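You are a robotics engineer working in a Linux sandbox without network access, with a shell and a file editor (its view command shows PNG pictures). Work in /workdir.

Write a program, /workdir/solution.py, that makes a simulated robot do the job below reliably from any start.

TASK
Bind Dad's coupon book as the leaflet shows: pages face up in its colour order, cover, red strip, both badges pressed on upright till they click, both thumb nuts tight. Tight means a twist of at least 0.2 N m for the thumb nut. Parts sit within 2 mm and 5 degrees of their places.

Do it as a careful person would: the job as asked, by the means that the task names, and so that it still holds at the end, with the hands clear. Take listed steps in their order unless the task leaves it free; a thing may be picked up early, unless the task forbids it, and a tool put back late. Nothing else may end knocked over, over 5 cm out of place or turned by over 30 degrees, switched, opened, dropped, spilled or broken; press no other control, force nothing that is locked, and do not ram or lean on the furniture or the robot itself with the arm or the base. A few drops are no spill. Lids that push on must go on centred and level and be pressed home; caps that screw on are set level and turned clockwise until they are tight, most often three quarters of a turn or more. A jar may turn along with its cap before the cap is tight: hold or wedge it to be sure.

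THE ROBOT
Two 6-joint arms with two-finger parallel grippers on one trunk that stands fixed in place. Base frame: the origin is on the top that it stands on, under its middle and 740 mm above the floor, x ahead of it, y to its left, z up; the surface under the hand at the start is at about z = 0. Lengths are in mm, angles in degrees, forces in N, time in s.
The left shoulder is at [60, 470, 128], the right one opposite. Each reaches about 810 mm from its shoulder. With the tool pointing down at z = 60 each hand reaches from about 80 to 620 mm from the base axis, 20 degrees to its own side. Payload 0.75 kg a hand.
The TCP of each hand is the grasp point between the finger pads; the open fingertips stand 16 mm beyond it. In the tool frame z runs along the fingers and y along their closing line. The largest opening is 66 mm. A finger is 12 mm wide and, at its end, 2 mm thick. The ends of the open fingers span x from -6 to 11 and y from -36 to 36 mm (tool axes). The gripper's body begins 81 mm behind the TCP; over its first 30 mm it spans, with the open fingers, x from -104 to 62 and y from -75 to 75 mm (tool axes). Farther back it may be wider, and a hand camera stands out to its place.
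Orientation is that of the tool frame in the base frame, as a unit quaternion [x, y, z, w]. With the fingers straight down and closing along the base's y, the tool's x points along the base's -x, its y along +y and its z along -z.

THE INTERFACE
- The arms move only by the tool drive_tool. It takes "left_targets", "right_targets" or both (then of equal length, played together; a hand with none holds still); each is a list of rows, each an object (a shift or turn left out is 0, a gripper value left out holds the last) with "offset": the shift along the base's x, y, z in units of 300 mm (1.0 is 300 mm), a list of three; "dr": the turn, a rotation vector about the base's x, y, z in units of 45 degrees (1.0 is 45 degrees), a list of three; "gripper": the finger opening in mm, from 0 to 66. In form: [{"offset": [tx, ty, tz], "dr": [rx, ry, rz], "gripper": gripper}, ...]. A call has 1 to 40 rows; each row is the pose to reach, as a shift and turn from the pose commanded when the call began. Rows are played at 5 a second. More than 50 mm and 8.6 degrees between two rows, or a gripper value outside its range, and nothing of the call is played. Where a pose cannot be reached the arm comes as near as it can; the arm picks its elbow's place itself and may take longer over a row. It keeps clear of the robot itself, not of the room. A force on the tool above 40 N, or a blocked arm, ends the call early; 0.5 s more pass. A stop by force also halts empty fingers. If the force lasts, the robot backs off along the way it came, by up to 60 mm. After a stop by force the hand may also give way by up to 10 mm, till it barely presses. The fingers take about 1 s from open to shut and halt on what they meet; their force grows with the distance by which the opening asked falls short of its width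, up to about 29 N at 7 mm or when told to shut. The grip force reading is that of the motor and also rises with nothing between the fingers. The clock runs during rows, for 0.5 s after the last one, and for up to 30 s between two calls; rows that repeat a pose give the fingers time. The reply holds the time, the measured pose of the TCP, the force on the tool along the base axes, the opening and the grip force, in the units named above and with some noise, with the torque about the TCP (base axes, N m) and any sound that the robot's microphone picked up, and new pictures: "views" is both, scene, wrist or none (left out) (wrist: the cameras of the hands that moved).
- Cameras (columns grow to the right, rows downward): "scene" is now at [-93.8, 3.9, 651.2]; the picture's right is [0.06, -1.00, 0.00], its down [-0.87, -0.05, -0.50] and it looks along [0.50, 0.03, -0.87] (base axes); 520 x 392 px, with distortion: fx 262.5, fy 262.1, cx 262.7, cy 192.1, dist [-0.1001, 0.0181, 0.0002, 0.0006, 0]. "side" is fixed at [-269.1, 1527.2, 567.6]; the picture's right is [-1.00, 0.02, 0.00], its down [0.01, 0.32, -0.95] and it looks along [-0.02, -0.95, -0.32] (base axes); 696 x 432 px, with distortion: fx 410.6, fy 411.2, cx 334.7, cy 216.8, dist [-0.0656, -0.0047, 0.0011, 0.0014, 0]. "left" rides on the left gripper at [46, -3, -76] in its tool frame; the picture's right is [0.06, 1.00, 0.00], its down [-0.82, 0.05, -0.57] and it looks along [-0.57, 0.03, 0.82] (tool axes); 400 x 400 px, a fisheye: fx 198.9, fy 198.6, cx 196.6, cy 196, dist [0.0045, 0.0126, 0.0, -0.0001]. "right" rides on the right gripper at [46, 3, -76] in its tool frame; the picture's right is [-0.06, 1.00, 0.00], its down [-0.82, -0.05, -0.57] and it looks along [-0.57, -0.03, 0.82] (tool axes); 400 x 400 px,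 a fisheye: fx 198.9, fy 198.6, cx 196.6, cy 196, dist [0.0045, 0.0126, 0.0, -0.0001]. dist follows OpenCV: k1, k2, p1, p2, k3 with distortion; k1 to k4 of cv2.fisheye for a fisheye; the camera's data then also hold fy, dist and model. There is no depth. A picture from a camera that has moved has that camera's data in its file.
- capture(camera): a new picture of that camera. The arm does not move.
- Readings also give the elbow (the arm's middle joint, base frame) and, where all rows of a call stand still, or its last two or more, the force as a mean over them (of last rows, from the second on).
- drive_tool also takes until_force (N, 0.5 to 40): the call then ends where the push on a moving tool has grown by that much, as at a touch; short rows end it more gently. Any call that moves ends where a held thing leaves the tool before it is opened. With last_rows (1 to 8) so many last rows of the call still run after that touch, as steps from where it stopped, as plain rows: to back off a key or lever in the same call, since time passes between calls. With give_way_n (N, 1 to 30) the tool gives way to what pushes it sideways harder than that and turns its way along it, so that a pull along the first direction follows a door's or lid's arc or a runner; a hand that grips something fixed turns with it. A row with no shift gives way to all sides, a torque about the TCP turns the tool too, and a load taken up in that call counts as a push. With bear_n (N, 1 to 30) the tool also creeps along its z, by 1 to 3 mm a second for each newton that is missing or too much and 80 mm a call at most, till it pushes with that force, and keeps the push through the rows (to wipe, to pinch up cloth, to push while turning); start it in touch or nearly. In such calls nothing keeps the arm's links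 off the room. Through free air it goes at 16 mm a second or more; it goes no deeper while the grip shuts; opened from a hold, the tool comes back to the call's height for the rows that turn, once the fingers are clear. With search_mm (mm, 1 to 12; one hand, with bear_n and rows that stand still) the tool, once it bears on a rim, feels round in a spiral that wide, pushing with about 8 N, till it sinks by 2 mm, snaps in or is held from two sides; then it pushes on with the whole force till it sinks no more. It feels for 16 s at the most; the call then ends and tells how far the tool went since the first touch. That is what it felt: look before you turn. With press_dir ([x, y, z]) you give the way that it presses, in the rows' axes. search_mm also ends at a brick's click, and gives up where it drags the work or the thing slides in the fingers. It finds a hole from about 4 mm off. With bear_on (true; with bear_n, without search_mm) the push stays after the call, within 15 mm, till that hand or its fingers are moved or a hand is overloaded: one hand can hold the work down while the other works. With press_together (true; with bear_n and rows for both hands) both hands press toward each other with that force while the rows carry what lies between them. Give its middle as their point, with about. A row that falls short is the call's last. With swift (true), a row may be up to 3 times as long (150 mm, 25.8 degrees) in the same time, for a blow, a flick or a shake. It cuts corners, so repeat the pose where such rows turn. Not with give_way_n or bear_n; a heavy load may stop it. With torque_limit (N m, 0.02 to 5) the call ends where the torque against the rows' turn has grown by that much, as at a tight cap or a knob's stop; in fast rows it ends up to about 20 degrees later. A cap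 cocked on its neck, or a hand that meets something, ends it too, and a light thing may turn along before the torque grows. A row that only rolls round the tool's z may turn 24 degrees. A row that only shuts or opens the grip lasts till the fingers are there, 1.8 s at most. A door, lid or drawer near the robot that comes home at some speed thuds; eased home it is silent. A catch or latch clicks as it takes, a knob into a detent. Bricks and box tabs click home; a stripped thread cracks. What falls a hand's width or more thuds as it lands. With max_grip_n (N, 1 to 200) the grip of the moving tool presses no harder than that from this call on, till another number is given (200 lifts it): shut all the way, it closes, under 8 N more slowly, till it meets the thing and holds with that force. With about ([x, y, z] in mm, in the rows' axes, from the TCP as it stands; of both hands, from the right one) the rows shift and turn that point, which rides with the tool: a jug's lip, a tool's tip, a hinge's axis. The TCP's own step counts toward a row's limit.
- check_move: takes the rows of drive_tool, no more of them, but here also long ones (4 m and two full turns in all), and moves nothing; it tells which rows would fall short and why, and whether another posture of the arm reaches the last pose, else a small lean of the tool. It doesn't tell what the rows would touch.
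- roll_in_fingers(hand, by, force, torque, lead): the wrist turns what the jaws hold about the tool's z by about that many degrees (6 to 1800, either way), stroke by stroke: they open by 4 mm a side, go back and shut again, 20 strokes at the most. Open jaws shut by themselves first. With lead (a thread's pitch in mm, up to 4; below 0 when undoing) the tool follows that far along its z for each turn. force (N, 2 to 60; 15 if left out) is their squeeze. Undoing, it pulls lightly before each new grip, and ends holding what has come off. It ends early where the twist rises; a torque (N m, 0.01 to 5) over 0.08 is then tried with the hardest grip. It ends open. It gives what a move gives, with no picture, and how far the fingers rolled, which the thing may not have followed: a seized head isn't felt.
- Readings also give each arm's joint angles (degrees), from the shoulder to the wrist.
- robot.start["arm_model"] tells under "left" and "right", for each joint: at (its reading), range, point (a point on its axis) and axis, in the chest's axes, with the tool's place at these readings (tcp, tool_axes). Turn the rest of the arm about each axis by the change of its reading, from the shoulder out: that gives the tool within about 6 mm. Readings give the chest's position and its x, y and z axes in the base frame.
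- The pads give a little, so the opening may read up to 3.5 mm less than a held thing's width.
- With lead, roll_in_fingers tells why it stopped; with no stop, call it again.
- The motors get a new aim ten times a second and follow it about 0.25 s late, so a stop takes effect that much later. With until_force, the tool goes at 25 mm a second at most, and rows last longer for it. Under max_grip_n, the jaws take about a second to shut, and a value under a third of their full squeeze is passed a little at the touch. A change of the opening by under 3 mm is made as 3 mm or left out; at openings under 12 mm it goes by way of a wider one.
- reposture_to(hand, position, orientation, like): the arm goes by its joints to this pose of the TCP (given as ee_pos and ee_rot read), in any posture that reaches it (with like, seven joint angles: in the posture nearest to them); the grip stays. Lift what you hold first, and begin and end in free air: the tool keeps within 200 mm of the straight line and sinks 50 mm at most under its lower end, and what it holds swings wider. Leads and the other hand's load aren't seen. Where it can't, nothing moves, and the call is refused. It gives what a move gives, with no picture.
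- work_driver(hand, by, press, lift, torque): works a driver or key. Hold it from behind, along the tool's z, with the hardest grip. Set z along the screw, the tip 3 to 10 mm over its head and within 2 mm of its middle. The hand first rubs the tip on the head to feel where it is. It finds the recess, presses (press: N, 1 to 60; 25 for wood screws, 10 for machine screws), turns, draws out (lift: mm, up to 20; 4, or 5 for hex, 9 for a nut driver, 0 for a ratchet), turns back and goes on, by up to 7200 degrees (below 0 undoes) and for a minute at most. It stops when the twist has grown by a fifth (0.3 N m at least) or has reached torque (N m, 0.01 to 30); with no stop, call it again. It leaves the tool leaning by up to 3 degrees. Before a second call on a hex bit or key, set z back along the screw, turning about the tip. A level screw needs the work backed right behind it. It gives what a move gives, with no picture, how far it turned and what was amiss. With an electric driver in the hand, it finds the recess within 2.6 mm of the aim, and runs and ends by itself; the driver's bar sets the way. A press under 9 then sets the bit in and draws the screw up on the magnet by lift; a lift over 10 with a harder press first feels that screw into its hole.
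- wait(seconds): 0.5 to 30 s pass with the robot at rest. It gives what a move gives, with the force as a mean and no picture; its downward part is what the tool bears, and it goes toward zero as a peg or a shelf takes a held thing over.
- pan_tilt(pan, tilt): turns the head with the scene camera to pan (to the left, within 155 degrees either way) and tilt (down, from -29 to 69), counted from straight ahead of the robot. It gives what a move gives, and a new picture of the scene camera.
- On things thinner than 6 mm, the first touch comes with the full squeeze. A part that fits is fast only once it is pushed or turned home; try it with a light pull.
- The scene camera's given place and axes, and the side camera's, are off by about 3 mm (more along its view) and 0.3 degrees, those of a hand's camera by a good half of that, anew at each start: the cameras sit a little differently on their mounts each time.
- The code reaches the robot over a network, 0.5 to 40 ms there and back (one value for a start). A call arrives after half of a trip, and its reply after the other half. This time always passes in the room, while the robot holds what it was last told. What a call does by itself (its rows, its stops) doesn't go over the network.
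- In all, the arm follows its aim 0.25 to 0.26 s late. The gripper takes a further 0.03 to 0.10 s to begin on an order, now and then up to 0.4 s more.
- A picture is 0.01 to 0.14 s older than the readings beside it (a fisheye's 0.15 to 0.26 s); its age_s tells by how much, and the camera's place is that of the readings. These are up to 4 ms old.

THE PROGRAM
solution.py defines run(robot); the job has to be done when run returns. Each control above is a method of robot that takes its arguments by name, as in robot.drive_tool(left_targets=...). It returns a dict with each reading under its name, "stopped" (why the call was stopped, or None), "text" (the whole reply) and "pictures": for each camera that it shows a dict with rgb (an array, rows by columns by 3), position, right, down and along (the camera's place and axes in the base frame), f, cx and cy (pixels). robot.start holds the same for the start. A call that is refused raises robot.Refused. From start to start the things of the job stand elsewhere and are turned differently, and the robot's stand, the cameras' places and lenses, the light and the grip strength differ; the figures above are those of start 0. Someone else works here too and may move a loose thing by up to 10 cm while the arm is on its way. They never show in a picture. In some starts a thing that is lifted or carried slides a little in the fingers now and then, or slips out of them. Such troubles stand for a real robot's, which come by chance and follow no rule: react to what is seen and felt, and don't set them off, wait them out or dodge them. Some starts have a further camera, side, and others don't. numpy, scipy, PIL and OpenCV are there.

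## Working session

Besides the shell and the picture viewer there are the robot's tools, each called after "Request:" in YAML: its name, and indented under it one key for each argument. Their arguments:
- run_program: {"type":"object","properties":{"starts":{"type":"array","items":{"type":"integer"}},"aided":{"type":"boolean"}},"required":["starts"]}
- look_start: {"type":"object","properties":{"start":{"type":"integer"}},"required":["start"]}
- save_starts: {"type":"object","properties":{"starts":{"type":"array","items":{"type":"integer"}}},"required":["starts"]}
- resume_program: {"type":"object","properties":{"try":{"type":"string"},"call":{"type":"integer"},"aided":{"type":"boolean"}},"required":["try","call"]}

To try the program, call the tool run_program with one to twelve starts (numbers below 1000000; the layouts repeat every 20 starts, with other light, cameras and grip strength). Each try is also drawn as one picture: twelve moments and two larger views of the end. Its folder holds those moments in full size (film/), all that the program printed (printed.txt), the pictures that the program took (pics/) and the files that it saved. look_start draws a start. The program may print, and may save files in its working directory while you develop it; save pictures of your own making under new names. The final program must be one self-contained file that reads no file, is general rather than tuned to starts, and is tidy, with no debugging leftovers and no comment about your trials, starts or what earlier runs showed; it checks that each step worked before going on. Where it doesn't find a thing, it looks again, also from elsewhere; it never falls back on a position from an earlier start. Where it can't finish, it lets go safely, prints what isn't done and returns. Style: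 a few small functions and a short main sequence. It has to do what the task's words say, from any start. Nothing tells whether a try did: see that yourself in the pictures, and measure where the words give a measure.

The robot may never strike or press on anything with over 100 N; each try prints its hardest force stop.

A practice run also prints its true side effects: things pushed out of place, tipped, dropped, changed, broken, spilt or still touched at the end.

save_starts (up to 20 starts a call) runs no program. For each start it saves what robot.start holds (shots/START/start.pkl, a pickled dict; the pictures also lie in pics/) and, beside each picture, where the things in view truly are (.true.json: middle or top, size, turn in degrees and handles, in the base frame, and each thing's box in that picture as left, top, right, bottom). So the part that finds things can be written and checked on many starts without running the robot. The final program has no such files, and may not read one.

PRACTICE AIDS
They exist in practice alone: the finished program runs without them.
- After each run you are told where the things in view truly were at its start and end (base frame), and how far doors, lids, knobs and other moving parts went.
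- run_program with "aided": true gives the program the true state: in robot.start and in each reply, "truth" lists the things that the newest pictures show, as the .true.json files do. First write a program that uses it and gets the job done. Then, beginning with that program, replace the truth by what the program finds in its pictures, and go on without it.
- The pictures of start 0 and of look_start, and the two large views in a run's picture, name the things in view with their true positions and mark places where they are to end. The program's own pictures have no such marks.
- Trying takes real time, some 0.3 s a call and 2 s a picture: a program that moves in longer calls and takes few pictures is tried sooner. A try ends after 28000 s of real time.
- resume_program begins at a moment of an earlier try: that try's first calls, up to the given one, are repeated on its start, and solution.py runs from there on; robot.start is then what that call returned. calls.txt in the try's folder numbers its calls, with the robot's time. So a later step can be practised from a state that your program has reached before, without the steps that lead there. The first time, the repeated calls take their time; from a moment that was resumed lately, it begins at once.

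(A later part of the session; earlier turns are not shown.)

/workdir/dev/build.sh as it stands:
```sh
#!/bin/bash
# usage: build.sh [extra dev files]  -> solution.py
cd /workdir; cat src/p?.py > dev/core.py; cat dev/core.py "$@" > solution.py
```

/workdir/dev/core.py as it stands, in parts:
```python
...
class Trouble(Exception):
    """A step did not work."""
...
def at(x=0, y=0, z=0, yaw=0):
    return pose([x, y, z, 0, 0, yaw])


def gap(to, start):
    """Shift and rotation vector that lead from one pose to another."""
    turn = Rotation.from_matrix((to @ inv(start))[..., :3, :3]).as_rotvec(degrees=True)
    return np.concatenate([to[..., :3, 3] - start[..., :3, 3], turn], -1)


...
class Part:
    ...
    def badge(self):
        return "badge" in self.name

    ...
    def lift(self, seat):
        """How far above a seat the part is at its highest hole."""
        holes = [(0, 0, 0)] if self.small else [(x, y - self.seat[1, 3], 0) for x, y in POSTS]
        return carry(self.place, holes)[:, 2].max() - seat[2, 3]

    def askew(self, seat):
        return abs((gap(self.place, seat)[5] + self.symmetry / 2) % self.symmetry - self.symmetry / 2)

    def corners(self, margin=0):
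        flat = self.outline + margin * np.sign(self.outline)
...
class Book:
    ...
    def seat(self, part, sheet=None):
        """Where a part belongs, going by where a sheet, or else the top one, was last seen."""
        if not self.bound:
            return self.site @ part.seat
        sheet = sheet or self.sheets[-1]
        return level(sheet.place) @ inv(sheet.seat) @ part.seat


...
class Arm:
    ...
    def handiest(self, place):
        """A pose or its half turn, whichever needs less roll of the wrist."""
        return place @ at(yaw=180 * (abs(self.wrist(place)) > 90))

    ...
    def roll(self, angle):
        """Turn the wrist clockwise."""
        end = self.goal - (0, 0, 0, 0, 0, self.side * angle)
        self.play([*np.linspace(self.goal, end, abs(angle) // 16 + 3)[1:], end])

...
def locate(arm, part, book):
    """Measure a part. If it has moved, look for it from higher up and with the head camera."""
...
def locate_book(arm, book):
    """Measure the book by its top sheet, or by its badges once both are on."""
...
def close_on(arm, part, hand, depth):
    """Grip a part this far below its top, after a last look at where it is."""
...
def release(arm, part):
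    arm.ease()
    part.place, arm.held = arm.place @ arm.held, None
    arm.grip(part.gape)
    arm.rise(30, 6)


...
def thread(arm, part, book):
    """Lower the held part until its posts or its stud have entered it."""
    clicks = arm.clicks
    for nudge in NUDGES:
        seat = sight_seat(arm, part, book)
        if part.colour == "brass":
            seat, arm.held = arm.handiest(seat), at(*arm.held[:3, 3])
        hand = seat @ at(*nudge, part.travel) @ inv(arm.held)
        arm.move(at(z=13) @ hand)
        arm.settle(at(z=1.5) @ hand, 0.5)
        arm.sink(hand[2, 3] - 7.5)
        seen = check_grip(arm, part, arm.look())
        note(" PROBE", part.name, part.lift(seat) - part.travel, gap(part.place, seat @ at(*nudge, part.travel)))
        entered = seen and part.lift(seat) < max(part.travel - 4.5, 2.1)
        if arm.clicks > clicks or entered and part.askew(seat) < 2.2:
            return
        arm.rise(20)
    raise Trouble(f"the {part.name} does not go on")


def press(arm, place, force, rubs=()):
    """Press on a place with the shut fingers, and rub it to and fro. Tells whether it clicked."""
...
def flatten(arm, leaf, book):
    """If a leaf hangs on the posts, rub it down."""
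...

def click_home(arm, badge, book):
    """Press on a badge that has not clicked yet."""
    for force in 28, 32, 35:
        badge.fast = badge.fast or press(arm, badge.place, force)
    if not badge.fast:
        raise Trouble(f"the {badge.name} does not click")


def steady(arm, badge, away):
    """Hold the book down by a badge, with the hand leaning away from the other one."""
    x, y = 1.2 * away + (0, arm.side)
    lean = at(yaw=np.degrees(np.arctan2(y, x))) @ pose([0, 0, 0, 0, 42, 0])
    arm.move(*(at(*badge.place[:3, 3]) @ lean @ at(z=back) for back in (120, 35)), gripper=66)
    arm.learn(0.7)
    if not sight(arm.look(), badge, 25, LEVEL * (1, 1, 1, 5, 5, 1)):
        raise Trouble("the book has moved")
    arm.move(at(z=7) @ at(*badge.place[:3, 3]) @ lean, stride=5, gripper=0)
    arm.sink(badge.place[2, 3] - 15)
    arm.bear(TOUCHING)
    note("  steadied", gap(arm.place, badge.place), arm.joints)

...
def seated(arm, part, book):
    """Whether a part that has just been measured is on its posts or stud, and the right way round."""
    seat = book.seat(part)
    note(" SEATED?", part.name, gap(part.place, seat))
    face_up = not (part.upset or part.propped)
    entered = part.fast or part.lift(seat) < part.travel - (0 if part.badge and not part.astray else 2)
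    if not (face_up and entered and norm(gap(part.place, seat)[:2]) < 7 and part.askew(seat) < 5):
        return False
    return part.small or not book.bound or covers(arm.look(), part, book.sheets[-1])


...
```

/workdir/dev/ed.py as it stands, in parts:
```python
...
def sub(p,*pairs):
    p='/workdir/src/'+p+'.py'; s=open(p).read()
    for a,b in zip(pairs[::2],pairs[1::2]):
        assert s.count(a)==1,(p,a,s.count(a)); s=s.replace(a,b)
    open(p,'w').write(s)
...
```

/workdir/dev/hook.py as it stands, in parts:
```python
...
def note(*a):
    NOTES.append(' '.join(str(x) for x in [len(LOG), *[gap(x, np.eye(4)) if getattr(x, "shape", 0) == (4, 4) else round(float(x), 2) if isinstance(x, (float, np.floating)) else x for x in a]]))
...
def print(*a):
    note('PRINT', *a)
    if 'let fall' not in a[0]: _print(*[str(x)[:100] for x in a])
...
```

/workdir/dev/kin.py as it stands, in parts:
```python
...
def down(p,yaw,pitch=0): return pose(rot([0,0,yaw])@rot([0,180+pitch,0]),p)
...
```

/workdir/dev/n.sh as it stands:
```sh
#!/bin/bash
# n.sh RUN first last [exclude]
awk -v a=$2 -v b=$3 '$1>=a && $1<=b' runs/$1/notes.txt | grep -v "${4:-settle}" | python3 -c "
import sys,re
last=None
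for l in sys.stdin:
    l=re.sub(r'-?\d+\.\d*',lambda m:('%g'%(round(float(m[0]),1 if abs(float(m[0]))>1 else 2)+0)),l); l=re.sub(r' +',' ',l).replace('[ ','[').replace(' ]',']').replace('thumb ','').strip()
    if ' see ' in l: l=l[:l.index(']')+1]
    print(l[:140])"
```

```bash
cd /workdir && python3 - <<'EOF'
import glob,re,numpy as np
for f in sorted(glob.glob('runs/04[56]*/notes.txt')):
    out={}
    for l in open(f):
        if m:=re.match(r'\d+\s+SEATED\? (\w+) badge \[(.*)\]',l):
            g=np.array(m[2].split(),float)
            if np.hypot(*g[:2])<7: out.setdefault(m[1],[]).append(('S',round((g[5]+36)%72-36,1)))
        if m:=re.match(r'\d+\s+measured (\w+) badge [\d.]+ \[(.*?)\] (\S+)',l):
            if m[1] in out: out[m[1]].append(round((float(m[3])+90+36)%72-36,1))
        if m:=re.match(r'\d+\s+see (\w+) badge \S+ \S+ \[(.*?)\]',l):
            if m[1] in out: last=out.setdefault('last'+m[1],[0]); last[0]=round((float(m[2].split()[5])+90+36)%72-36,1)
    print(f[5:-10], str(out).replace('np.float64','')[:200])
EOF
```

```text
045_start120 {'star': [('S', (-0.5)), -2.4, 1.9, 2.0], 'heart': [('S', (1.1)), -0.8, 4.5, 2.5], 'laststar': [-3.1], 'lastheart': [2.0]}
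045_start121 {}
045_start122 {'star': [('S', (-0.1)), 1.6, 2.2], 'heart': [('S', (1.8)), 3.8, 4.6], 'laststar': [-3.8], 'lastheart': [3.9]}
045_start123 {'star': [('S', (-0.5)), -2.5, -1.6, -1.8], 'heart': [('S', (0.2)), -0.1, 0.3, -0.1], 'laststar': [-8.2], 'lastheart': [-0.7]}
045_start124 {'star': [('S', (0.1)), -5.8, -11.4, 19.4, 25.1, 2.0, ('S', (2.6)), 0.9, ('S', (1.8)), -8.7, 23.0, 24.0], 'laststar': [16.9]}
045_start125 {'star': [('S', (0.5)), -2.1, -1.5], 'heart': [('S', (0.2)), -0.9, -0.5], 'laststar': [-4.9], 'lastheart': [-0.4]}
045_start126 {'star': [('S', (-0.4)), -1.2, -4.0, -1.0, -6.9], 'heart': [('S', (-0.1)), -0.3, -3.6, -1.2, -6.3], 'laststar': [-5.8], 'lastheart': [-5.8]}
045_start127 {'star': [('S', (-0.5)), 1.0, -0.7], 'heart': [('S', (1.9)), 2.7, 0.6], 'laststar': [-6.9], 'lastheart': [0.4]}
045_start128 {'star': [('S', (0.3)), 0.8, 3.8], 'heart': [('S', (1.4)), 4.0, 7.1], 'laststar': [-0.4], 'lastheart': [6.3]}
045_start129 {'star': [('S', (0.0)), -0.8, -1.9], 'heart': [('S', (0.7)), -0.0, -1.4], 'laststar': [-7.7], 'lastheart': [-1.9]}
045_start130 {'star': [('S', (-0.3)), -1.9, -4.1], 'heart': [('S', (0.5)), -1.1, -3.9], 'laststar': [-11.3], 'lastheart': [-4.4]}
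045_start131 {'star': [('S', (0.2)), 2.0, 5.3], 'heart': [('S', (0.5)), 4.3, 7.0], 'laststar': [0.5], 'lastheart': [6.3]}
046_start121 {'star': [('S', (-1.5))], 'heart': [('S', (6.0)), 4.8, ('S', (6.2)), 4.2, ('S', (5.6)), 3.8, ('S', (5.3)), 3.9, ('S', (5.3)), 3.6, ('S', (5.0)), 3.8, ('S', (5.1)), 4.3, ('S', (5.8)), 4.3, ('S', (5.6))
046_start124 {'star': [('S', (-0.9)), -4.4, -2.9, -1.6, 3.8, 3.0, 3.7], 'heart': [('S', (0.1)), -3.3, -1.2, 1.2, 5.8, 5.0, 5.1], 'laststar': [0.5], 'lastheart': [4.6]}
046_start132 {'star': [('S', (-0.8)), 0.5, 1.5, 1.6], 'heart': [('S', (-0.4)), 1.2, 2.6, 3.0], 'laststar': [-5.1], 'lastheart': [3.2]}
046_start133 {'star': [('S', (-1.4)), -3.0, -3.7], 'heart': [('S', (-1.0)), -1.9, -3.5], 'laststar': [-7.2], 'lastheart': [-3.4]}
046_start134 {'star': [('S', (-0.1)), 1.5, -1.4], 'heart': [('S', (0.9)), 1.7, -1.0], 'laststar': [-8.4], 'lastheart': [-1.0]}
046_start135 {'star': [('S', (0.3)), -1.7, -4.8], 'heart': [('S', (0.9)), -0.2, -4.5], 'laststar': [-11.1], 'lastheart': [-4.3]}
046_start136 {'star': [('S', (0.3)), -0.1, -0.3, -0.2, -0.3, -0.4, -0.3, -1.9], 'heart': [('S', (-1.3)), -1.1, -1.7, -1.2, -1.0, -0.6, -1.0, -2.8], 'laststar': [-7.2], 'lastheart': [-2.6]}
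046_start137 {}
046_start138 {'star': [('S', (-0.8)), -1.6, -1.5, -1.8], 'heart': [('S', (0.9)), -0.2, 0.3, -0.0], 'laststar': [-6.4], 'lastheart': [-0.5]}
046_start139 {'star': [('S', (0.7)), 2.2, 1.2], 'heart': [('S', (1.0)), 3.4, 2.2], 'laststar': [-5.0], 'lastheart': [1.2]}
046_start140 {'star': [('S', (-0.5)), 0.1, 4.3], 'heart': [('S', (-0.2)), 2.7, 6.1], 'laststar': [-2.1], 'lastheart': [5.8]}
046_start141 {'star': [('S', (-0.3)), -3.6, -6.0], 'heart': [('S', (-1.0)), -4.0, -5.9], 'laststar': [-9.8], 'lastheart': [-6.2]}
```

```bash
cd /workdir && cat dev/ed.py && PYTHONPATH=$PYTHONPATH:dev python3 - <<'EOF'
from ed import *
sub('p1','''    def askew(self, seat):
        return abs((gap(self.place, seat)[5] + self.symmetry / 2) % self.symmetry - self.symmetry / 2)
''','''    def askew(self, seat):
        """How far anticlockwise of a seat the part is turned."""
        return (gap(self.place, seat)[5] + self.symmetry / 2) % self.symmetry - self.symmetry / 2
''')
sub('p5','entered and part.askew(seat) < 2.2','entered and abs(part.askew(seat)) < 2.2')
sub('p5','''def click_home(arm, badge, book):
    """Press on a badge that has not clicked yet."""
    for force in 28, 32, 35:
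        badge.fast = badge.fast or press(arm, badge.place, force)
    if not badge.fast:
        raise Trouble(f"the {badge.name} does not click")
''','''def click_home(arm, badge, book):
    """Press on a badge that has not clicked yet, and turn it upright on its stud if it is askew."""
    for force in 28, 32, 35:
        if not badge.fast:
            badge.fast = press(arm, badge.place, force)
            locate(arm, badge, book)
    if not badge.fast:
        raise Trouble(f"the {badge.name} does not click")
    for _ in range(4):
        askew = badge.askew(book.seat(badge))
        note(" ASKEW", badge.name, askew)
        if abs(askew) < 3:
            return
        close_on(arm, badge, arm.handiest(badge.place) @ at(1.5), 6)
        arm.roll(round(askew))
        release(arm, badge)
        locate_book(arm, book)
        locate(arm, badge, book)
    raise Trouble(f"the {badge.name} does not stand upright")
''')
sub('p5','''    entered = part.fast or part.lift(seat) < part.travel - (0 if part.badge and not part.astray else 2)
    if not (face_up and entered and norm(gap(part.place, seat)[:2]) < 7 and part.askew(seat) < 5):
        return False
''','''    entered = part.lift(seat) < part.travel - (0 if part.badge and not part.astray else 2)
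    on = part.fast or entered and abs(part.askew(seat)) < 5
    if not (face_up and on and norm(gap(part.place, seat)[:2]) < 7):
        return False
''')
EOF
dev/n.sh 046_start137 30 140 'settle\|sink\| see ' | head -120
```

```text
import re
def sub(p,*pairs):
    p='/workdir/src/'+p+'.py'; s=open(p).read()
    for a,b in zip(pairs[::2],pairs[1::2]):
        assert s.count(a)==1,(p,a,s.count(a)); s=s.replace(a,b)
    open(p,'w').write(s)
def put(p,name,text):
    "replace a def (top level or method) by text"
    p='/workdir/src/'+p+'.py'; s=open(p).read()
    m=re.search(r'^( *)def '+name+r'\(.*?\n(?=\n+(?!\1 )(?: *\S|\Z)|\Z)',s,re.S|re.M); assert m,name
    open(p,'w').write(s[:m.start()]+text.strip('\n')+'\n'+s[m.end():] if text else s[:m.start()]+s[m.end():].lstrip('\n'))
33 gains right [0.99 0.99 1]
33 cal right 24 1064 0.99 [-1.8 2.8 -0.18 0.01 -0.21 -0.09 -0.37 -0.11 0.01 2.4 0.25 2.4 0 0.11 -0.11 0 -0.02 0 -0.81 -0.76 -1.9 -0.11 0.03 
34 CHECKPOINT 0
34 ===== back board left 51
38 measured back board 0.94 [379.1 52.3 7.2] 24.7 [-0.77 -0.83]
38 facing [[1.3, 1.4], [0, 0]]
38 SEATED? back board [150.1 44.9 -0.81 0 0 -155.3]
45 gripped back board 57.1 [-0.55 -0.33 6 0.4 -0.3 -179.6]
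48 held back board 0.96 [-0.67 0.13 7 0.45 0.41 -179.7]
55 measured back board 0.97 [230.2 8.1 9] 179.8 [0.93 0.43]
55 facing [[1.5, 1.4], [0, 0]]
55 SEATED? back board [1.2 0.67 0.96 0 0 -0.2]
55 CHECKPOINT 1
55 ===== red page left 143.8
59 measured red page 0.97 [339.3 375.1 20.9] 83 [0.05 0.14]
59 facing [[8.5, 29.9], [144.4, 143]]
63 measured back board 0.97 [230 8.1 8.9] 179.8 [0.35 0.04]
63 facing [[1.5, 1.3], [0, 0]]
63 SEATED? red page [103.3 367.1 9 0 0 83.3]
71 gripped red page 56.8 [-3.1 -0.21 10.1 -0.1 -0.2 179.8]
74 held red page 0.96 [-3.2 0.1 11 0.19 0.38 179.9]
81 held red page 0.96 [-3.2 0.07 11 0.22 0.32 179.8]
81 PROBE red page -7.6 [0.3 0.23 -7.7 0.06 0.14 -0.04]
83 ease [3.6, -8.2, 9.7] [240.4 5.9 26.4]
89 measured red page 0.96 [237.6 5.8 28.7] 179.4 [0.38 23.7]
89 facing [[151.1, 154.9], [13.6, 17.6]]
89 SEATED? red page [1.9 -2.5 16.9 -24.4 0.54 -0.41]
90 covers -1
90 LIFT red page 25.4 [1.9 -2.5 16.9 -24.4 0.54 -0.41]
95 bear 11 [1.2, -1.9, 7.6] [236.4 -8.2 32.5]
101 measured red page 0.96 [238.4 0.63 25.2] 179.5 [0.01 22.7]
101 facing [[154.6, 151.8], [12.9, 16.7]]
101 SEATED? red page [2.6 -7.6 13.4 -23.3 0.14 -0.34]
101 PRINT red page: the red page does not lie flat
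101 ===== red page left 243.1
105 measured red page 0.96 [238.3 0.65 25.1] 179.5 [-0.52 22.7]
105 facing [[151.5, 147.2], [14.5, 16.5]]
105 SEATED? red page [2.5 -7.6 13.3 -23.4 -0.38 -0.47]
113 gripped red page 58.9 [-1.5 -4.5 5 -0.42 0.1 -179.7]
116 PRINT red page: the red page has slipped out
118 ===== red page right 93.5
125 measured red page 0.49 [221.1 -23.8 47] 85.7 [0.65 -40.9]
127 measured red page 0.49 [226.8 -26.1 26.4] 85.8 [0.36 40.8]
129 SEARCH red page [204.4 -24.3 9 0 0 -63]
135 measured red page 0.49 [207 -15.7 43.8] -89.3 [14.3 51.7]
137 measured red page 0.43 [228.7 -27.1 26.6] -94.2 [0.29 -32.8]
139 SEARCH red page [438 362 9 0 0 75]
```

```bash
cd /workdir && python3 - <<'EOF'
import glob,re,numpy as np,collections
C=collections.Counter()
for f in sorted(glob.glob('runs/0*/notes.txt')):
    if int(f[5:8])<29: continue
    seq=[];name=None
    for l in list(open(f))+['0 ===== x x x']:
        if '=====' in l:
            if seq:
                C[len(seq)]+=1
                if len(seq)>2 or seq[-1]>2.5: print(f[5:-10],name,seq)
            seq=[];name=' '.join(l.split()[2:-1])
        if m:=re.match(r'\d+\s+LIFT .*? (-?[\d.]+) \[',l): seq.append(float(m[1]))
print(C)
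EOF
```

```text
035_start104 strip right [2.95, 2.13, 0.4]
037_start101 red page left [33.08, 32.18, 32.24, 32.12, 31.92, 0.41]
043_start113 cover right [18.26, 20.05, 20.13, 20.88, 20.17, 20.49]
043_start113 strip right [8.93, 2.62, 2.94, 3.16, 3.34, 3.21]
046_start137 red page left [25.42]
Counter({1: 556, 2: 83, 6: 3, 3: 1})
```

```bash
cd /workdir && grep -n "LIFT red" runs/037_start101/notes.txt | head; grep -n "LIFT cover" runs/043_start113/notes.txt | head; grep -n "def flatten" -A14 runs/037_start101/solution.py; grep -n "def press" -A14 runs/037_start101/solution.py;  python3 - <<'EOF'
import glob,re,numpy as np,collections
C=collections.Counter()
for f in sorted(glob.glob('runs/0*/notes.txt')):
    if int(f[5:8])<29: continue
    seq=[];name=None
    for l in list(open(f))+['0 ===== x x x']:
        if '=====' in l:
            if seq and seq[0]>8: print(f[5:-10],name,seq)
            seq=[];name=' '.join(l.split()[2:-1])
        if m:=re.match(r'\d+\s+LIFT .*? (-?[\d.]+) \[',l): seq.append(float(m[1]))
EOF
```

```text
28:10  LIFT red page 33.08 [ -4.72   1.77  19.34 -42.25  -0.13  -0.64]
46:24  LIFT red page 32.18 [ -4.88   0.56  18.61 -41.09  -0.37  -0.52]
66:40  LIFT red page 32.24 [ -2.95  -4.75  18.62 -41.61  -0.23  -0.5 ]
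82:52  LIFT red page 32.12 [ -1.13  -8.81  18.61 -41.84  -0.02  -0.44]
100:66  LIFT red page 31.92 [  1.12 -12.54  18.31 -41.59  -0.29  -0.38]
116:79  LIFT red page 0.41 [ 1.93 -5.12  0.41  0.    0.    1.31]
597:505  LIFT cover 18.26 [ -0.81   0.64   9.81 -24.65   0.42  -1.17]
614:518  LIFT cover 20.05 [ -0.62  -1.64  10.9  -14.38   5.63  -0.78]
629:529  LIFT cover 20.13 [ -1.64  -4.77  10.92 -14.21   5.81  -1.08]
644:540  LIFT cover 20.88 [-2.01 -6.83 11.47 -8.1   8.58 -1.62]
660:552  LIFT cover 20.17 [-3.12 -9.39 11.27 -6.21  8.71 -1.69]
675:563  LIFT cover 20.49 [ -4.07 -12.35  11.52  -2.12  10.48  -1.78]
755:629  LIFT cover -1.79 [ 0.32 -0.29 -1.79  0.    0.   -0.1 ]
1026:def flatten(arm, leaf, book):
1027-    """If a leaf hangs on the posts, rub it down."""
1028-    for attempt in range(6):
1029-        note(" LIFT", leaf.name, leaf.lift(book.seat(leaf)), gap(leaf.place, book.seat(leaf)))
1030-        if leaf.lift(book.seat(leaf)) < 1.6 + 0.3 * attempt:
1031-            return
1032-        press(arm, leaf.place @ at(0, 18 - leaf.seat[1, 3]), TOUCHING, RUBS)
1033-        leaf.place[2, 3] = book.seat(leaf)[2, 3]
1034-        locate(arm, leaf, book)
1035-    raise Trouble(f"the {leaf.name} does not lie flat")
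1036-
1037-
1038-def add_badge(arm, badge, book):
1039-    """Set a badge upright on its stud, and press it on."""
1040-    clicks = arm.clicks
998:def press(arm, place, force, rubs=()):
999-    """Press on a place with the shut fingers, and rub it to and fro. Tells whether it clicked."""
1000-    place, clicks = arm.handiest(level(place)), arm.clicks
1001-    arm.travel(place @ at(z=20), gripper=0)
1002-    arm.settle(place @ at(z=6), 1.2)
1003-    arm.sink(place[2, 3])
1004-    arm.bear(force)
1005-    arm.move(*(at(*rub) @ arm.actual(arm.goal) for rub in rubs), stride=1.5)
1006-    arm.ease()
1007-    arm.rise(30, 6)
1008-    return arm.clicks > clicks
1009-
1010-
1011-# ------------------------------------------------------------------- steps
1012-
029_start33 red page left [19.78, 0.48]
029_start36 white page left [9.68, -0.22]
030_start45 red page left [21.65, 0.54]
030_start47 white page left [10.27, -0.12]
030_start48 red page left [21.26, 0.09]
030_start52 orange page left [20.28, 0.03]
030_start55 blue page right [12.6, -0.05]
031_start64 red page left [22.8, 0.92]
031_start69 blue page right [14.18, 0.15]
031_start69 white page left [10.87, -0.17]
031_start79 red page left [21.37, 0.89]
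031_start79 white page left [10.88, -0.12]
034_start80 white page left [10.43, 0.01]
034_start87 red page left [24.04, 0.35]
034_start92 red page left [22.19, 1.0]
034_start93 red page left [25.19, -0.13]
035_start104 red page left [23.09, 1.53]
035_start104 white page left [11.31, -0.23]
035_start116 red page left [21.31, 0.48]
035_start119 white page left [10.34, 0.06]
037_start101 red page left [33.08, 32.18, 32.24, 32.12, 31.92, 0.41]
039_start102 red page left [29.95, 0.57]
039_start107 red page left [21.48, 0.53]
043_start107 red page left [26.99, 0.46]
043_start112 red page left [23.25, 0.47]
043_start113 cover right [18.26, 20.05, 20.13, 20.88, 20.17, 20.49]
043_start113 strip right [8.93, 2.62, 2.94, 3.16, 3.34, 3.21]
043_start115 red page left [26.32, 1.06]
043_start115 white page left [10.66, -0.06]
045_start122 white page left [10.45, -0.08]
045_start123 orange page left [21.58, -0.02]
045_start123 green page left [15.41, -0.42]
045_start125 red page left [24.42, 0.45]
045_start129 red page left [24.05, -0.09]
045_start130 red page left [21.71, 0.07]
046_start132 red page left [23.25, 0.84]
046_start136 red page left [25.68, 0.82]
046_start137 red page left [25.42]
046_start140 orange page left [21.7, -0.2]
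```

```bash
cd /workdir && dev/n.sh 043_start113 480 700 'settle\|sink\| see \|facing' | head -90; cat dev/show.py; python3 dev/show.py 043_start113 503 505 529 563
```

```text
482 measured white page 0.97 [234.9 -13.9 27.4] 179.2 [0.04 -0.24]
482 SEATED? cover [113.2 -309.7 -9.5 0 0 89.6]
490 gripped cover 56.8 [0.06 -1.1 9.1 0.33 0.45 179.4]
493 held cover 0.99 [0.04 -0.22 9.3 -0.43 0.11 179.6]
497 DROP [235.5 -13.9 42.4]
497 PRINT cover: let fall
499 ===== cover right 1083.9
503 measured cover 0.87 [234.3 -13.2 40] 178.1 [-0.14 23.9]
503 TRUTH cover False [234.3 -13.2 40] [[[231, -9, 41], 24, 179]]
503 SEATED? cover [-0.81 0.64 9.8 -24.6 0.42 -1.2]
504 covers -1
504 SEATED? cover [-0.81 0.64 9.8 -24.6 0.42 -1.2]
505 covers -1
505 LIFT cover 18.3 [-0.81 0.64 9.8 -24.6 0.42 -1.2]
512 bear 11 [2.1, 4.4, 14] [234.5 -29.6 45.3]
518 measured cover 0.92 [234.5 -15.5 41.1] 177.8 [5.3 14.3]
518 TRUTH cover False [234.5 -15.5 41.1] [[[231, -12, 42], 14, 178]]
518 LIFT cover 20.1 [-0.62 -1.6 10.9 -14.4 5.6 -0.78]
523 bear 11 [1.8, 3.6, 14.5] [234.2 -34.1 44.4]
529 measured cover 0.92 [233.5 -18.7 41.2] 177.5 [5.4 14.2]
529 TRUTH cover False [233.5 -18.7 41.2] [[[230, -15, 42], 14, 178]]
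529 LIFT cover 20.1 [-1.6 -4.8 10.9 -14.2 5.8 -1.1]
534 bear 11 [-0.8, 0.3, 9.4] [233.3 -37.1 44.6]
540 measured cover 0.96 [233.1 -20.7 41.7] 177 [8.3 8.3]
540 TRUTH cover False [233.1 -20.7 41.7] [[[229, -17, 42], 10, 178]]
540 LIFT cover 20.9 [-2 -6.8 11.5 -8.1 8.6 -1.6]
546 bear 11 [-0.2, 0.7, 11.5] [232.7 -38.2 44.3]
552 measured cover 0.92 [232 -23.3 41.5] 177.1 [8.5 6.4]
552 TRUTH cover False [232 -23.3 41.5] [[[228, -20, 42], 10, 178]]
552 LIFT cover 20.2 [-3.1 -9.4 11.3 -6.2 8.7 -1.7]
557 bear 11 [0.1, 2.6, 10.6] [232.3 -41.4 44]
563 measured cover 0.95 [231.1 -26.2 41.8] 177.3 [10.3 2.4]
563 TRUTH cover False [231.1 -26.2 41.8] [[[227, -23, 42], 10, 178]]
563 LIFT cover 20.5 [-4.1 -12.3 11.5 -2.1 10.5 -1.8]
571 bear 11 [2.4, 5.2, 10.3] [230.8 -43.5 44.3]
577 measured cover 0.96 [230.8 -26.1 41.5] 177.2 [8 8.9]
577 TRUTH cover False [230.8 -26.1 41.5] [[[227, -23, 42], 11, 178]]
577 PRINT cover: the cover does not lie flat
577 ===== cover right 1253.1
581 measured cover 0.95 [231 -26.2 42] 177.1 [7.9 9.2]
581 TRUTH cover False [231 -26.2 42] [[[227, -23, 42], 11, 178]]
581 SEATED? cover [-4.2 -12.3 11.7 -9.1 8.2 -1.6]
590 gripped cover 56.8 [13.8 -0.89 6 -0.17 0.43 179.7]
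593 held cover 1 [12.8 -0.21 6.7 -0.62 -3.6 179.8]
599 held cover 0.98 [12.9 -0.17 7.3 -0.27 -3.2 179.7]
599 PROBE cover -0.79 [0.86 0.1 -0.84 0.02 -0.08 -0.31]
602 held cover 0.99 [12.9 -0.29 6.9 -0.88 -4.4 179.8]
612 held cover 1 [13 -0.19 7.1 0.62 -3.9 179.7]
612 PROBE cover -1.8 [0.23 0.45 -2.7 -0.32 0.98 0.15]
615 held cover 0.99 [12.8 -0.21 6.7 0.01 -3.8 179.8]
621 held cover 0.98 [12.9 -0.09 7.1 0.52 -3.1 179.7]
621 PROBE cover -6 [-0.24 0.12 -6.2 -0.39 0.1 -0.12]
628 measured cover 0.89 [231.1 -27.2 28.3] 178.7 [-0.18 1.6]
628 TRUTH cover False [231.1 -27.2 28.3] [[[227, -24, 29], 0, 179]]
628 SEATED? cover [0.32 -0.29 -1.8 0 0 -0.1]
629 covers -1
629 LIFT cover -1.8 [0.32 -0.29 -1.8 0 0 -0.1]
629 CHECKPOINT 8
629 ===== strip right 1359
633 measured strip 1 [350.2 -216.7 23.6] -1.3 [-0.01 1]
633 TRUTH strip False [350.2 -216.7 23.6] [[[348, -213, 21], 0, -1]]
637 measured cover 0.93 [231.5 -27.2 28.6] 178.8 [0.54 1.1]
637 SEATED? strip [119.2 -169.5 -10 0 0 179.9]
646 gripped strip 14.8 [-2.1 0.32 8.7 0.01 -0.06 0.05]
649 held strip 0.98 [-2 0.25 10.4 0.24 1.2 -0.08]
653 DROP [228.8 -45.1 46]
653 PRINT strip: let fall
655 ===== strip right 1410.5
659 measured strip 0.32 [230.6 -44.9 29.3] 176.1 [-0.29 0.62]
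661 measured strip 0.34 [234 -43.4 74.7] 179.5 [0.88 1.2]
663 measured strip 0.4 [233.8 -43.2 72.3] 178.9 [0.26 0.76]
665 SEARCH strip [299 6.7 11 0 0 -81]
671 measured strip 0.23 [238.3 -40.3 6.5] -3.3 [-1.8 0.62]
673 measured strip 0.42 [237.3 -38.4 5.9] -1.6 [0.6 0.95]
675 SEARCH strip [296 6 11 0 0 -84]
683 measured strip 0.56 [234.8 -31.8 9.8] -1.7 [2.2 -0.57]
685 SEARCH strip [241 -29.3 11 0 0 -3]
689 measured strip 0.27 [197.6 -42.5 82.4] -1 [-4.1 3.3]
691 measured strip 0.38 [230.9 -45.5 65.4] -2 [-23.6 0.52]
693 measured strip 0.38 [230.9 -45.5 65.4] -2 [-23.6 0.52]
695 SEARCH strip [296 6 11 0 0 -81]
699 measured strip 0.48 [231.8 -38.2 22] -1.6 [1.9 -0.84]
from off import *
import sys,os
def load(r):
    S,L,M=pickle.load(open(f'runs/{r}/log.pkl','rb'))
    for _,_,q in L:
        for p in q['pictures'].values():
            if p['rgb'].ndim<3: p['rgb']=cv2.imdecode(p['rgb'],1)
    return S,L,M
def view_of(d):
    sh=d['picture']['rgb'].shape[:2]; return View(d['picture'],d['camera'],np.unpackbits(d['clear']).reshape(sh),d['joints'],d.get('gains',1))
b,l,g,n=make_parts(); PP={p.name:p for p in [b]+l+g+n}
if __name__=='__main__':
    S,L,M=load(sys.argv[1]); ims=[]; k=float(os.environ.get('K',1.3))
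    for i in map(int,sys.argv[2:]):
        im=None
        while not L[i-1][2]["pictures"]: i+=1
        for m in M:
            if m[0]==i: im=draw(view_of(m[1]),PP[m[2]],m[5][1],k,im)
        if im is None: im=cv2.resize(list(L[i-1][2]['pictures'].values())[0]['rgb'],(round(400*k),)*2)
        im=im[:int(310*k)].copy(); cv2.putText(im,str(i),(5,20),0,.7,(255,255,0)); ims.append(im)
    c=min(len(ims),int(4/k)); ims+=[ims[0]*0]*(-len(ims)%c)
    save([ims[i:i+c] for i in range(0,len(ims),c)])
```

View /workdir/v/a.png

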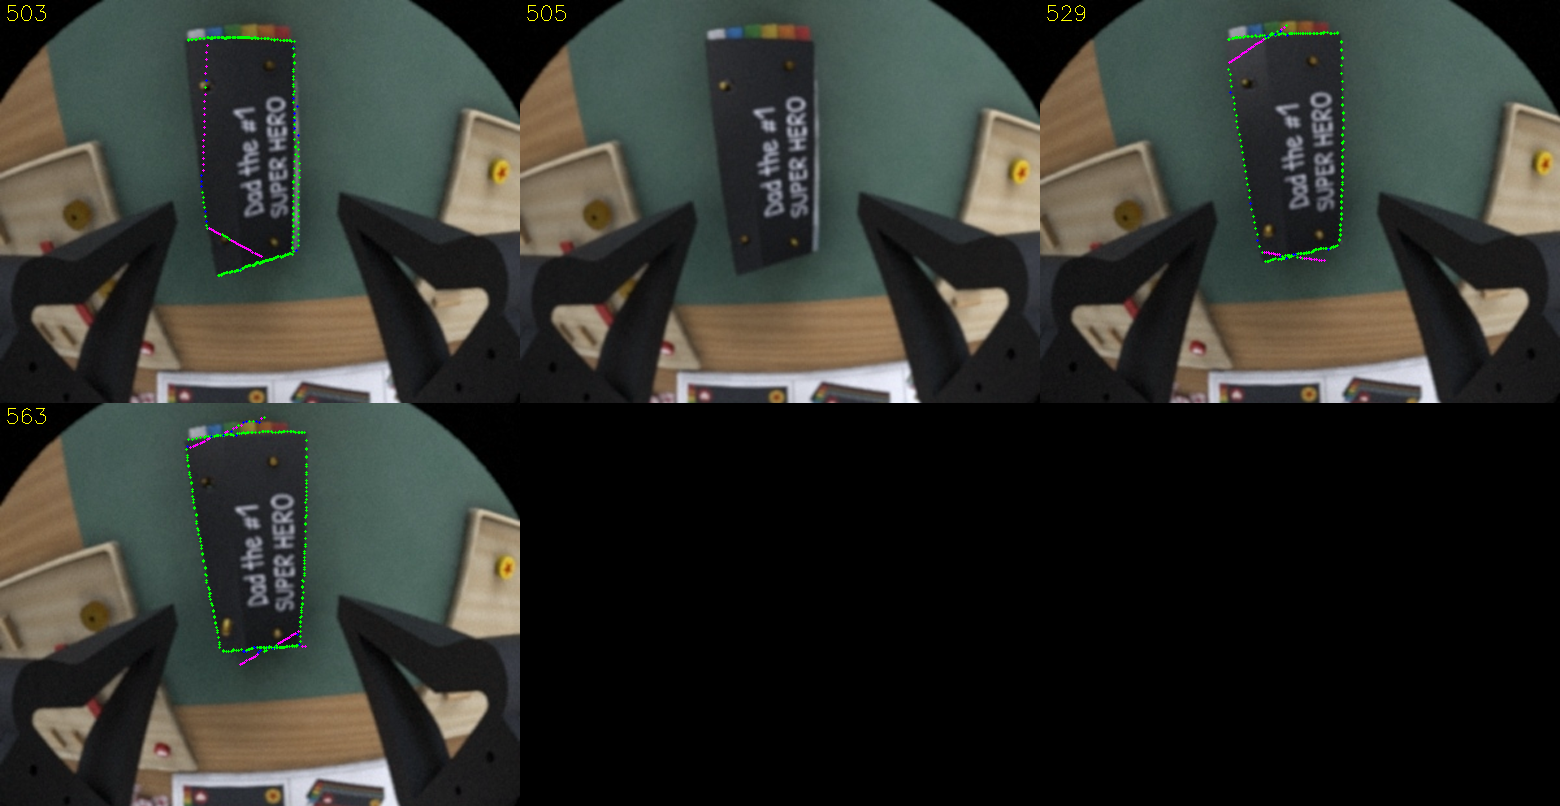

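```bash
cd /workdir && PYTHONPATH=$PYTHONPATH:dev python3 - <<'EOF'
from ed import *
sub('p5','''    """If a leaf hangs on the posts, rub it down."""
    for attempt in range(6):
''','''    """If a leaf hangs on the posts, rub it down between them."""
    for attempt, y in enumerate((19, 22, 18, 24, 20, 16)):
''','at(0, 18 - leaf.seat[1, 3])','at(0, y - leaf.seat[1, 3])')
EOF
cat > dev/x11.py <<'EOF'


def fit(arms, part, book, add, fasten):
    arm = arms[0]
    part.place = at(237.6, 3, 27, 179.4)
    locate(arm, part, book)
    flatten(arm, part, book)
    raise Trouble("end")
EOF
python3 dev/resume.py 046_start137 1 dev/x11.py
```

```text
resume at call 55
```

Request:
resume_program:
  try: "046_start137"
  call: 89

```text
start 137: the program ran to its end; ended at 260 s after 18 calls; force stops 0; side effects: none; picture: runs/049_start137/film.png
truly, at the start (base frame, mm): book back board middle [380.0, 48.0, 23.0], turned 25.0 degrees; coupon page middle [338.0, 365.0, 20.0], turned -96.0 degrees; coupon page middle [358.0, 223.0, 20.0], turned -6.0 degrees; coupon page middle [419.0, -330.0, 20.0], turned -93.0 degrees; coupon page middle [249.0, 375.0, 20.0], turned -96.0 degrees; coupon page middle [239.0, -322.0, 20.0], turned -93.0 degrees; coupon page middle [428.0, 355.0, 20.0], turned -96.0 degrees; book front board middle [329.0, -320.0, 22.0], turned -93.0 degrees; spine strip middle [334.0, -213.0, 21.0], turned -3.0 degrees; star badge middle [223.0, 238.0, 11.0], turned -96.0 degrees; thumb nut middle [226.0, -175.0, 13.0], turned -64.0 degrees; heart badge middle [436.0, -167.0, 11.0], turned -93.0 degrees; thumb nut middle [331.0, -162.0, 13.0], turned -93.0 degrees; page tray middle [333.0, 321.0, 9.0], turned -96.0 degrees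; cover tray middle [331.0, -275.0, 9.0], turned -93.0 degrees; coupon book leaflet middle [619.0, 3.0, 133.0], turned -86.0 degrees
truly, at the end (base frame, mm): book back board middle [232.0, 3.0, 23.0], turned 180.0 degrees; coupon page middle [233.0, 3.0, 10.0], turned 180.0 degrees; coupon page middle [358.0, 223.0, 20.0], turned -6.0 degrees; coupon page middle [419.0, -330.0, 20.0], turned -93.0 degrees; coupon page middle [249.0, 375.0, 20.0], turned -96.0 degrees; coupon page middle [239.0, -322.0, 20.0], turned -93.0 degrees; coupon page middle [428.0, 355.0, 20.0], turned -96.0 degrees; book front board middle [329.0, -320.0, 22.0], turned -93.0 degrees; spine strip middle [334.0, -213.0, 21.0], turned -3.0 degrees; star badge middle [223.0, 238.0, 11.0], turned -96.0 degrees; thumb nut middle [226.0, -175.0, 13.0], turned -64.0 degrees; heart badge middle [436.0, -167.0, 11.0], turned -93.0 degrees; thumb nut middle [331.0, -162.0, 13.0], turned -93.0 degrees; page tray middle [333.0, 321.0, 9.0], turned -96.0 degrees; cover tray middle [331.0, -275.0, 9.0], turned -93.0 degrees; red t-shirt middle [629.0, 410.0, 35.0], its own corners (two of the hem, then the upper outer ends) [[548.0, 415.0, 2.0], [624.0, 433.0, 1.0], [645.0, 312.0, 1.0], [568.0, 483.0, 3.0]], the middle of its top edge [721.0, 357.0, 2.0], 17% lying open
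Not done: red page, orange page, yellow page, green page, blue page, white page, cover, strip, star
```

```bash
cd /workdir && dev/n.sh 049_start137 0 200 'settle\| see \|facing'; dev/n.sh 046_start137 89 101 ' see \|facing'
```

```text
0 CHECKPOINT 1
4 measured red page 0.94 [237.1 5.8 28.3] 179.4 [-0.22 23.5]
4 LIFT red page 24.7 [0.86 -2.2 16.4 -24.2 -0.05 -0.41]
8 sink 5.2 -0.84 1.9
10 bear 11 [-2.3, 5.9, 0.8] [236 -8.8 26.2]
16 measured red page 0.95 [237.2 6.7 12.1] 179.4 [-0.16 0.38]
17 covers -1
17 LIFT red page 0.17 [1 -1.4 0.17 0 0 -0.44]
17 PRINT Not done: red page, orange page, yellow page, green page, blue page, white page, cover, strip, star badge, heart badge, first nut, 
89 measured red page 0.96 [237.6 5.8 28.7] 179.4 [0.38 23.7]
89 SEATED? red page [1.9 -2.5 16.9 -24.4 0.54 -0.41]
90 covers -1
90 LIFT red page 25.4 [1.9 -2.5 16.9 -24.4 0.54 -0.41]
93 settle [1.1 0.19 -1.5 0.06 -0.08 0.02]
93 sink 7.5 1.5 2.9
95 bear 11 [1.2, -1.9, 7.6] [236.4 -8.2 32.5]
101 measured red page 0.96 [238.4 0.63 25.2] 179.5 [0.01 22.7]
101 SEATED? red page [2.6 -7.6 13.4 -23.3 0.14 -0.34]
101 PRINT red page: the red page does not lie flat
101 ===== red page left 243.1
```

```bash
cd /workdir && PYTHONPATH=$PYTHONPATH:dev python3 - <<'EOF'
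from ed import *
sub('p5','enumerate((19, 22, 18, 24, 20, 16))','enumerate((19.5, 22, 18) * 2)')
EOF
python3 dev/resume.py 046_start137 1 dev/x11.py
```

```text
resume at call 55
```

Request:
resume_program:
  try: "046_start137"
  call: 101

```text
start 137: the program ran to its end; ended at 282 s after 17 calls; force stops 0; side effects: none; picture: runs/050_start137/film.png
truly, at the start (base frame, mm): book back board middle [380.0, 48.0, 23.0], turned 25.0 degrees; coupon page middle [338.0, 365.0, 20.0], turned -96.0 degrees; coupon page middle [358.0, 223.0, 20.0], turned -6.0 degrees; coupon page middle [419.0, -330.0, 20.0], turned -93.0 degrees; coupon page middle [249.0, 375.0, 20.0], turned -96.0 degrees; coupon page middle [239.0, -322.0, 20.0], turned -93.0 degrees; coupon page middle [428.0, 355.0, 20.0], turned -96.0 degrees; book front board middle [329.0, -320.0, 22.0], turned -93.0 degrees; spine strip middle [334.0, -213.0, 21.0], turned -3.0 degrees; star badge middle [223.0, 238.0, 11.0], turned -96.0 degrees; thumb nut middle [226.0, -175.0, 13.0], turned -64.0 degrees; heart badge middle [436.0, -167.0, 11.0], turned -93.0 degrees; thumb nut middle [331.0, -162.0, 13.0], turned -93.0 degrees; page tray middle [333.0, 321.0, 9.0], turned -96.0 degrees; cover tray middle [331.0, -275.0, 9.0], turned -93.0 degrees; coupon book leaflet middle [619.0, 3.0, 133.0], turned -86.0 degrees
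truly, at the end (base frame, mm): book back board middle [234.0, -2.0, 23.0], turned -180.0 degrees; coupon page middle [234.0, -3.0, 10.0], turned -180.0 degrees; coupon page middle [358.0, 223.0, 20.0], turned -6.0 degrees; coupon page middle [419.0, -330.0, 20.0], turned -93.0 degrees; coupon page middle [249.0, 375.0, 20.0], turned -96.0 degrees; coupon page middle [239.0, -322.0, 20.0], turned -93.0 degrees; coupon page middle [428.0, 355.0, 20.0], turned -96.0 degrees; book front board middle [329.0, -320.0, 22.0], turned -93.0 degrees; spine strip middle [334.0, -213.0, 21.0], turned -3.0 degrees; star badge middle [223.0, 238.0, 11.0], turned -96.0 degrees; thumb nut middle [226.0, -175.0, 13.0], turned -64.0 degrees; heart badge middle [436.0, -167.0, 11.0], turned -93.0 degrees; thumb nut middle [331.0, -162.0, 13.0], turned -93.0 degrees; page tray middle [333.0, 321.0, 9.0], turned -96.0 degrees; cover tray middle [331.0, -275.0, 9.0], turned -93.0 degrees; red t-shirt middle [629.0, 410.0, 35.0], its own corners (two of the hem, then the upper outer ends) [[548.0, 415.0, 2.0], [624.0, 433.0, 1.0], [645.0, 312.0, 1.0], [568.0, 483.0, 3.0]], the middle of its top edge [721.0, 357.0, 2.0], 17% lying open
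Not done: red page, orange page, yellow page, green page, blue page, white page, cover, strip, star
```

```bash
cd /workdir && dev/n.sh 050_start137 0 200 'settle\| see \|facing'
```

```text
0 CHECKPOINT 1
4 measured red page 0.96 [238.3 0.71 25] 179.6 [-0.16 22.8]
4 LIFT red page 21.1 [2.1 -7.3 13 -23.4 -0.03 -0.22]
7 sink 7.2 1.2 2.5
9 bear 11 [0.7, -2.2, 4.7] [239 -12 25.9]
15 measured red page 0.96 [237.8 0.99 12] 179.4 [-0.36 0.28]
16 covers -1
16 LIFT red page 0.02 [1.6 -7 0.02 0 0 -0.34]
16 PRINT Not done: red page, orange page, yellow page, green page, blue page, white page, cover, strip, star badge, heart badge, first nut, 
```

```bash
cd /workdir && dev/final.sh && cp solution.py old/solution_051_final.py && cp -r src old/src_051 && dev/build.sh dev/hook.py
```

```text
unused def run
unused def __init__
unused def __init__
unused def __init__
unused global run
1281 lines, longest 116
```

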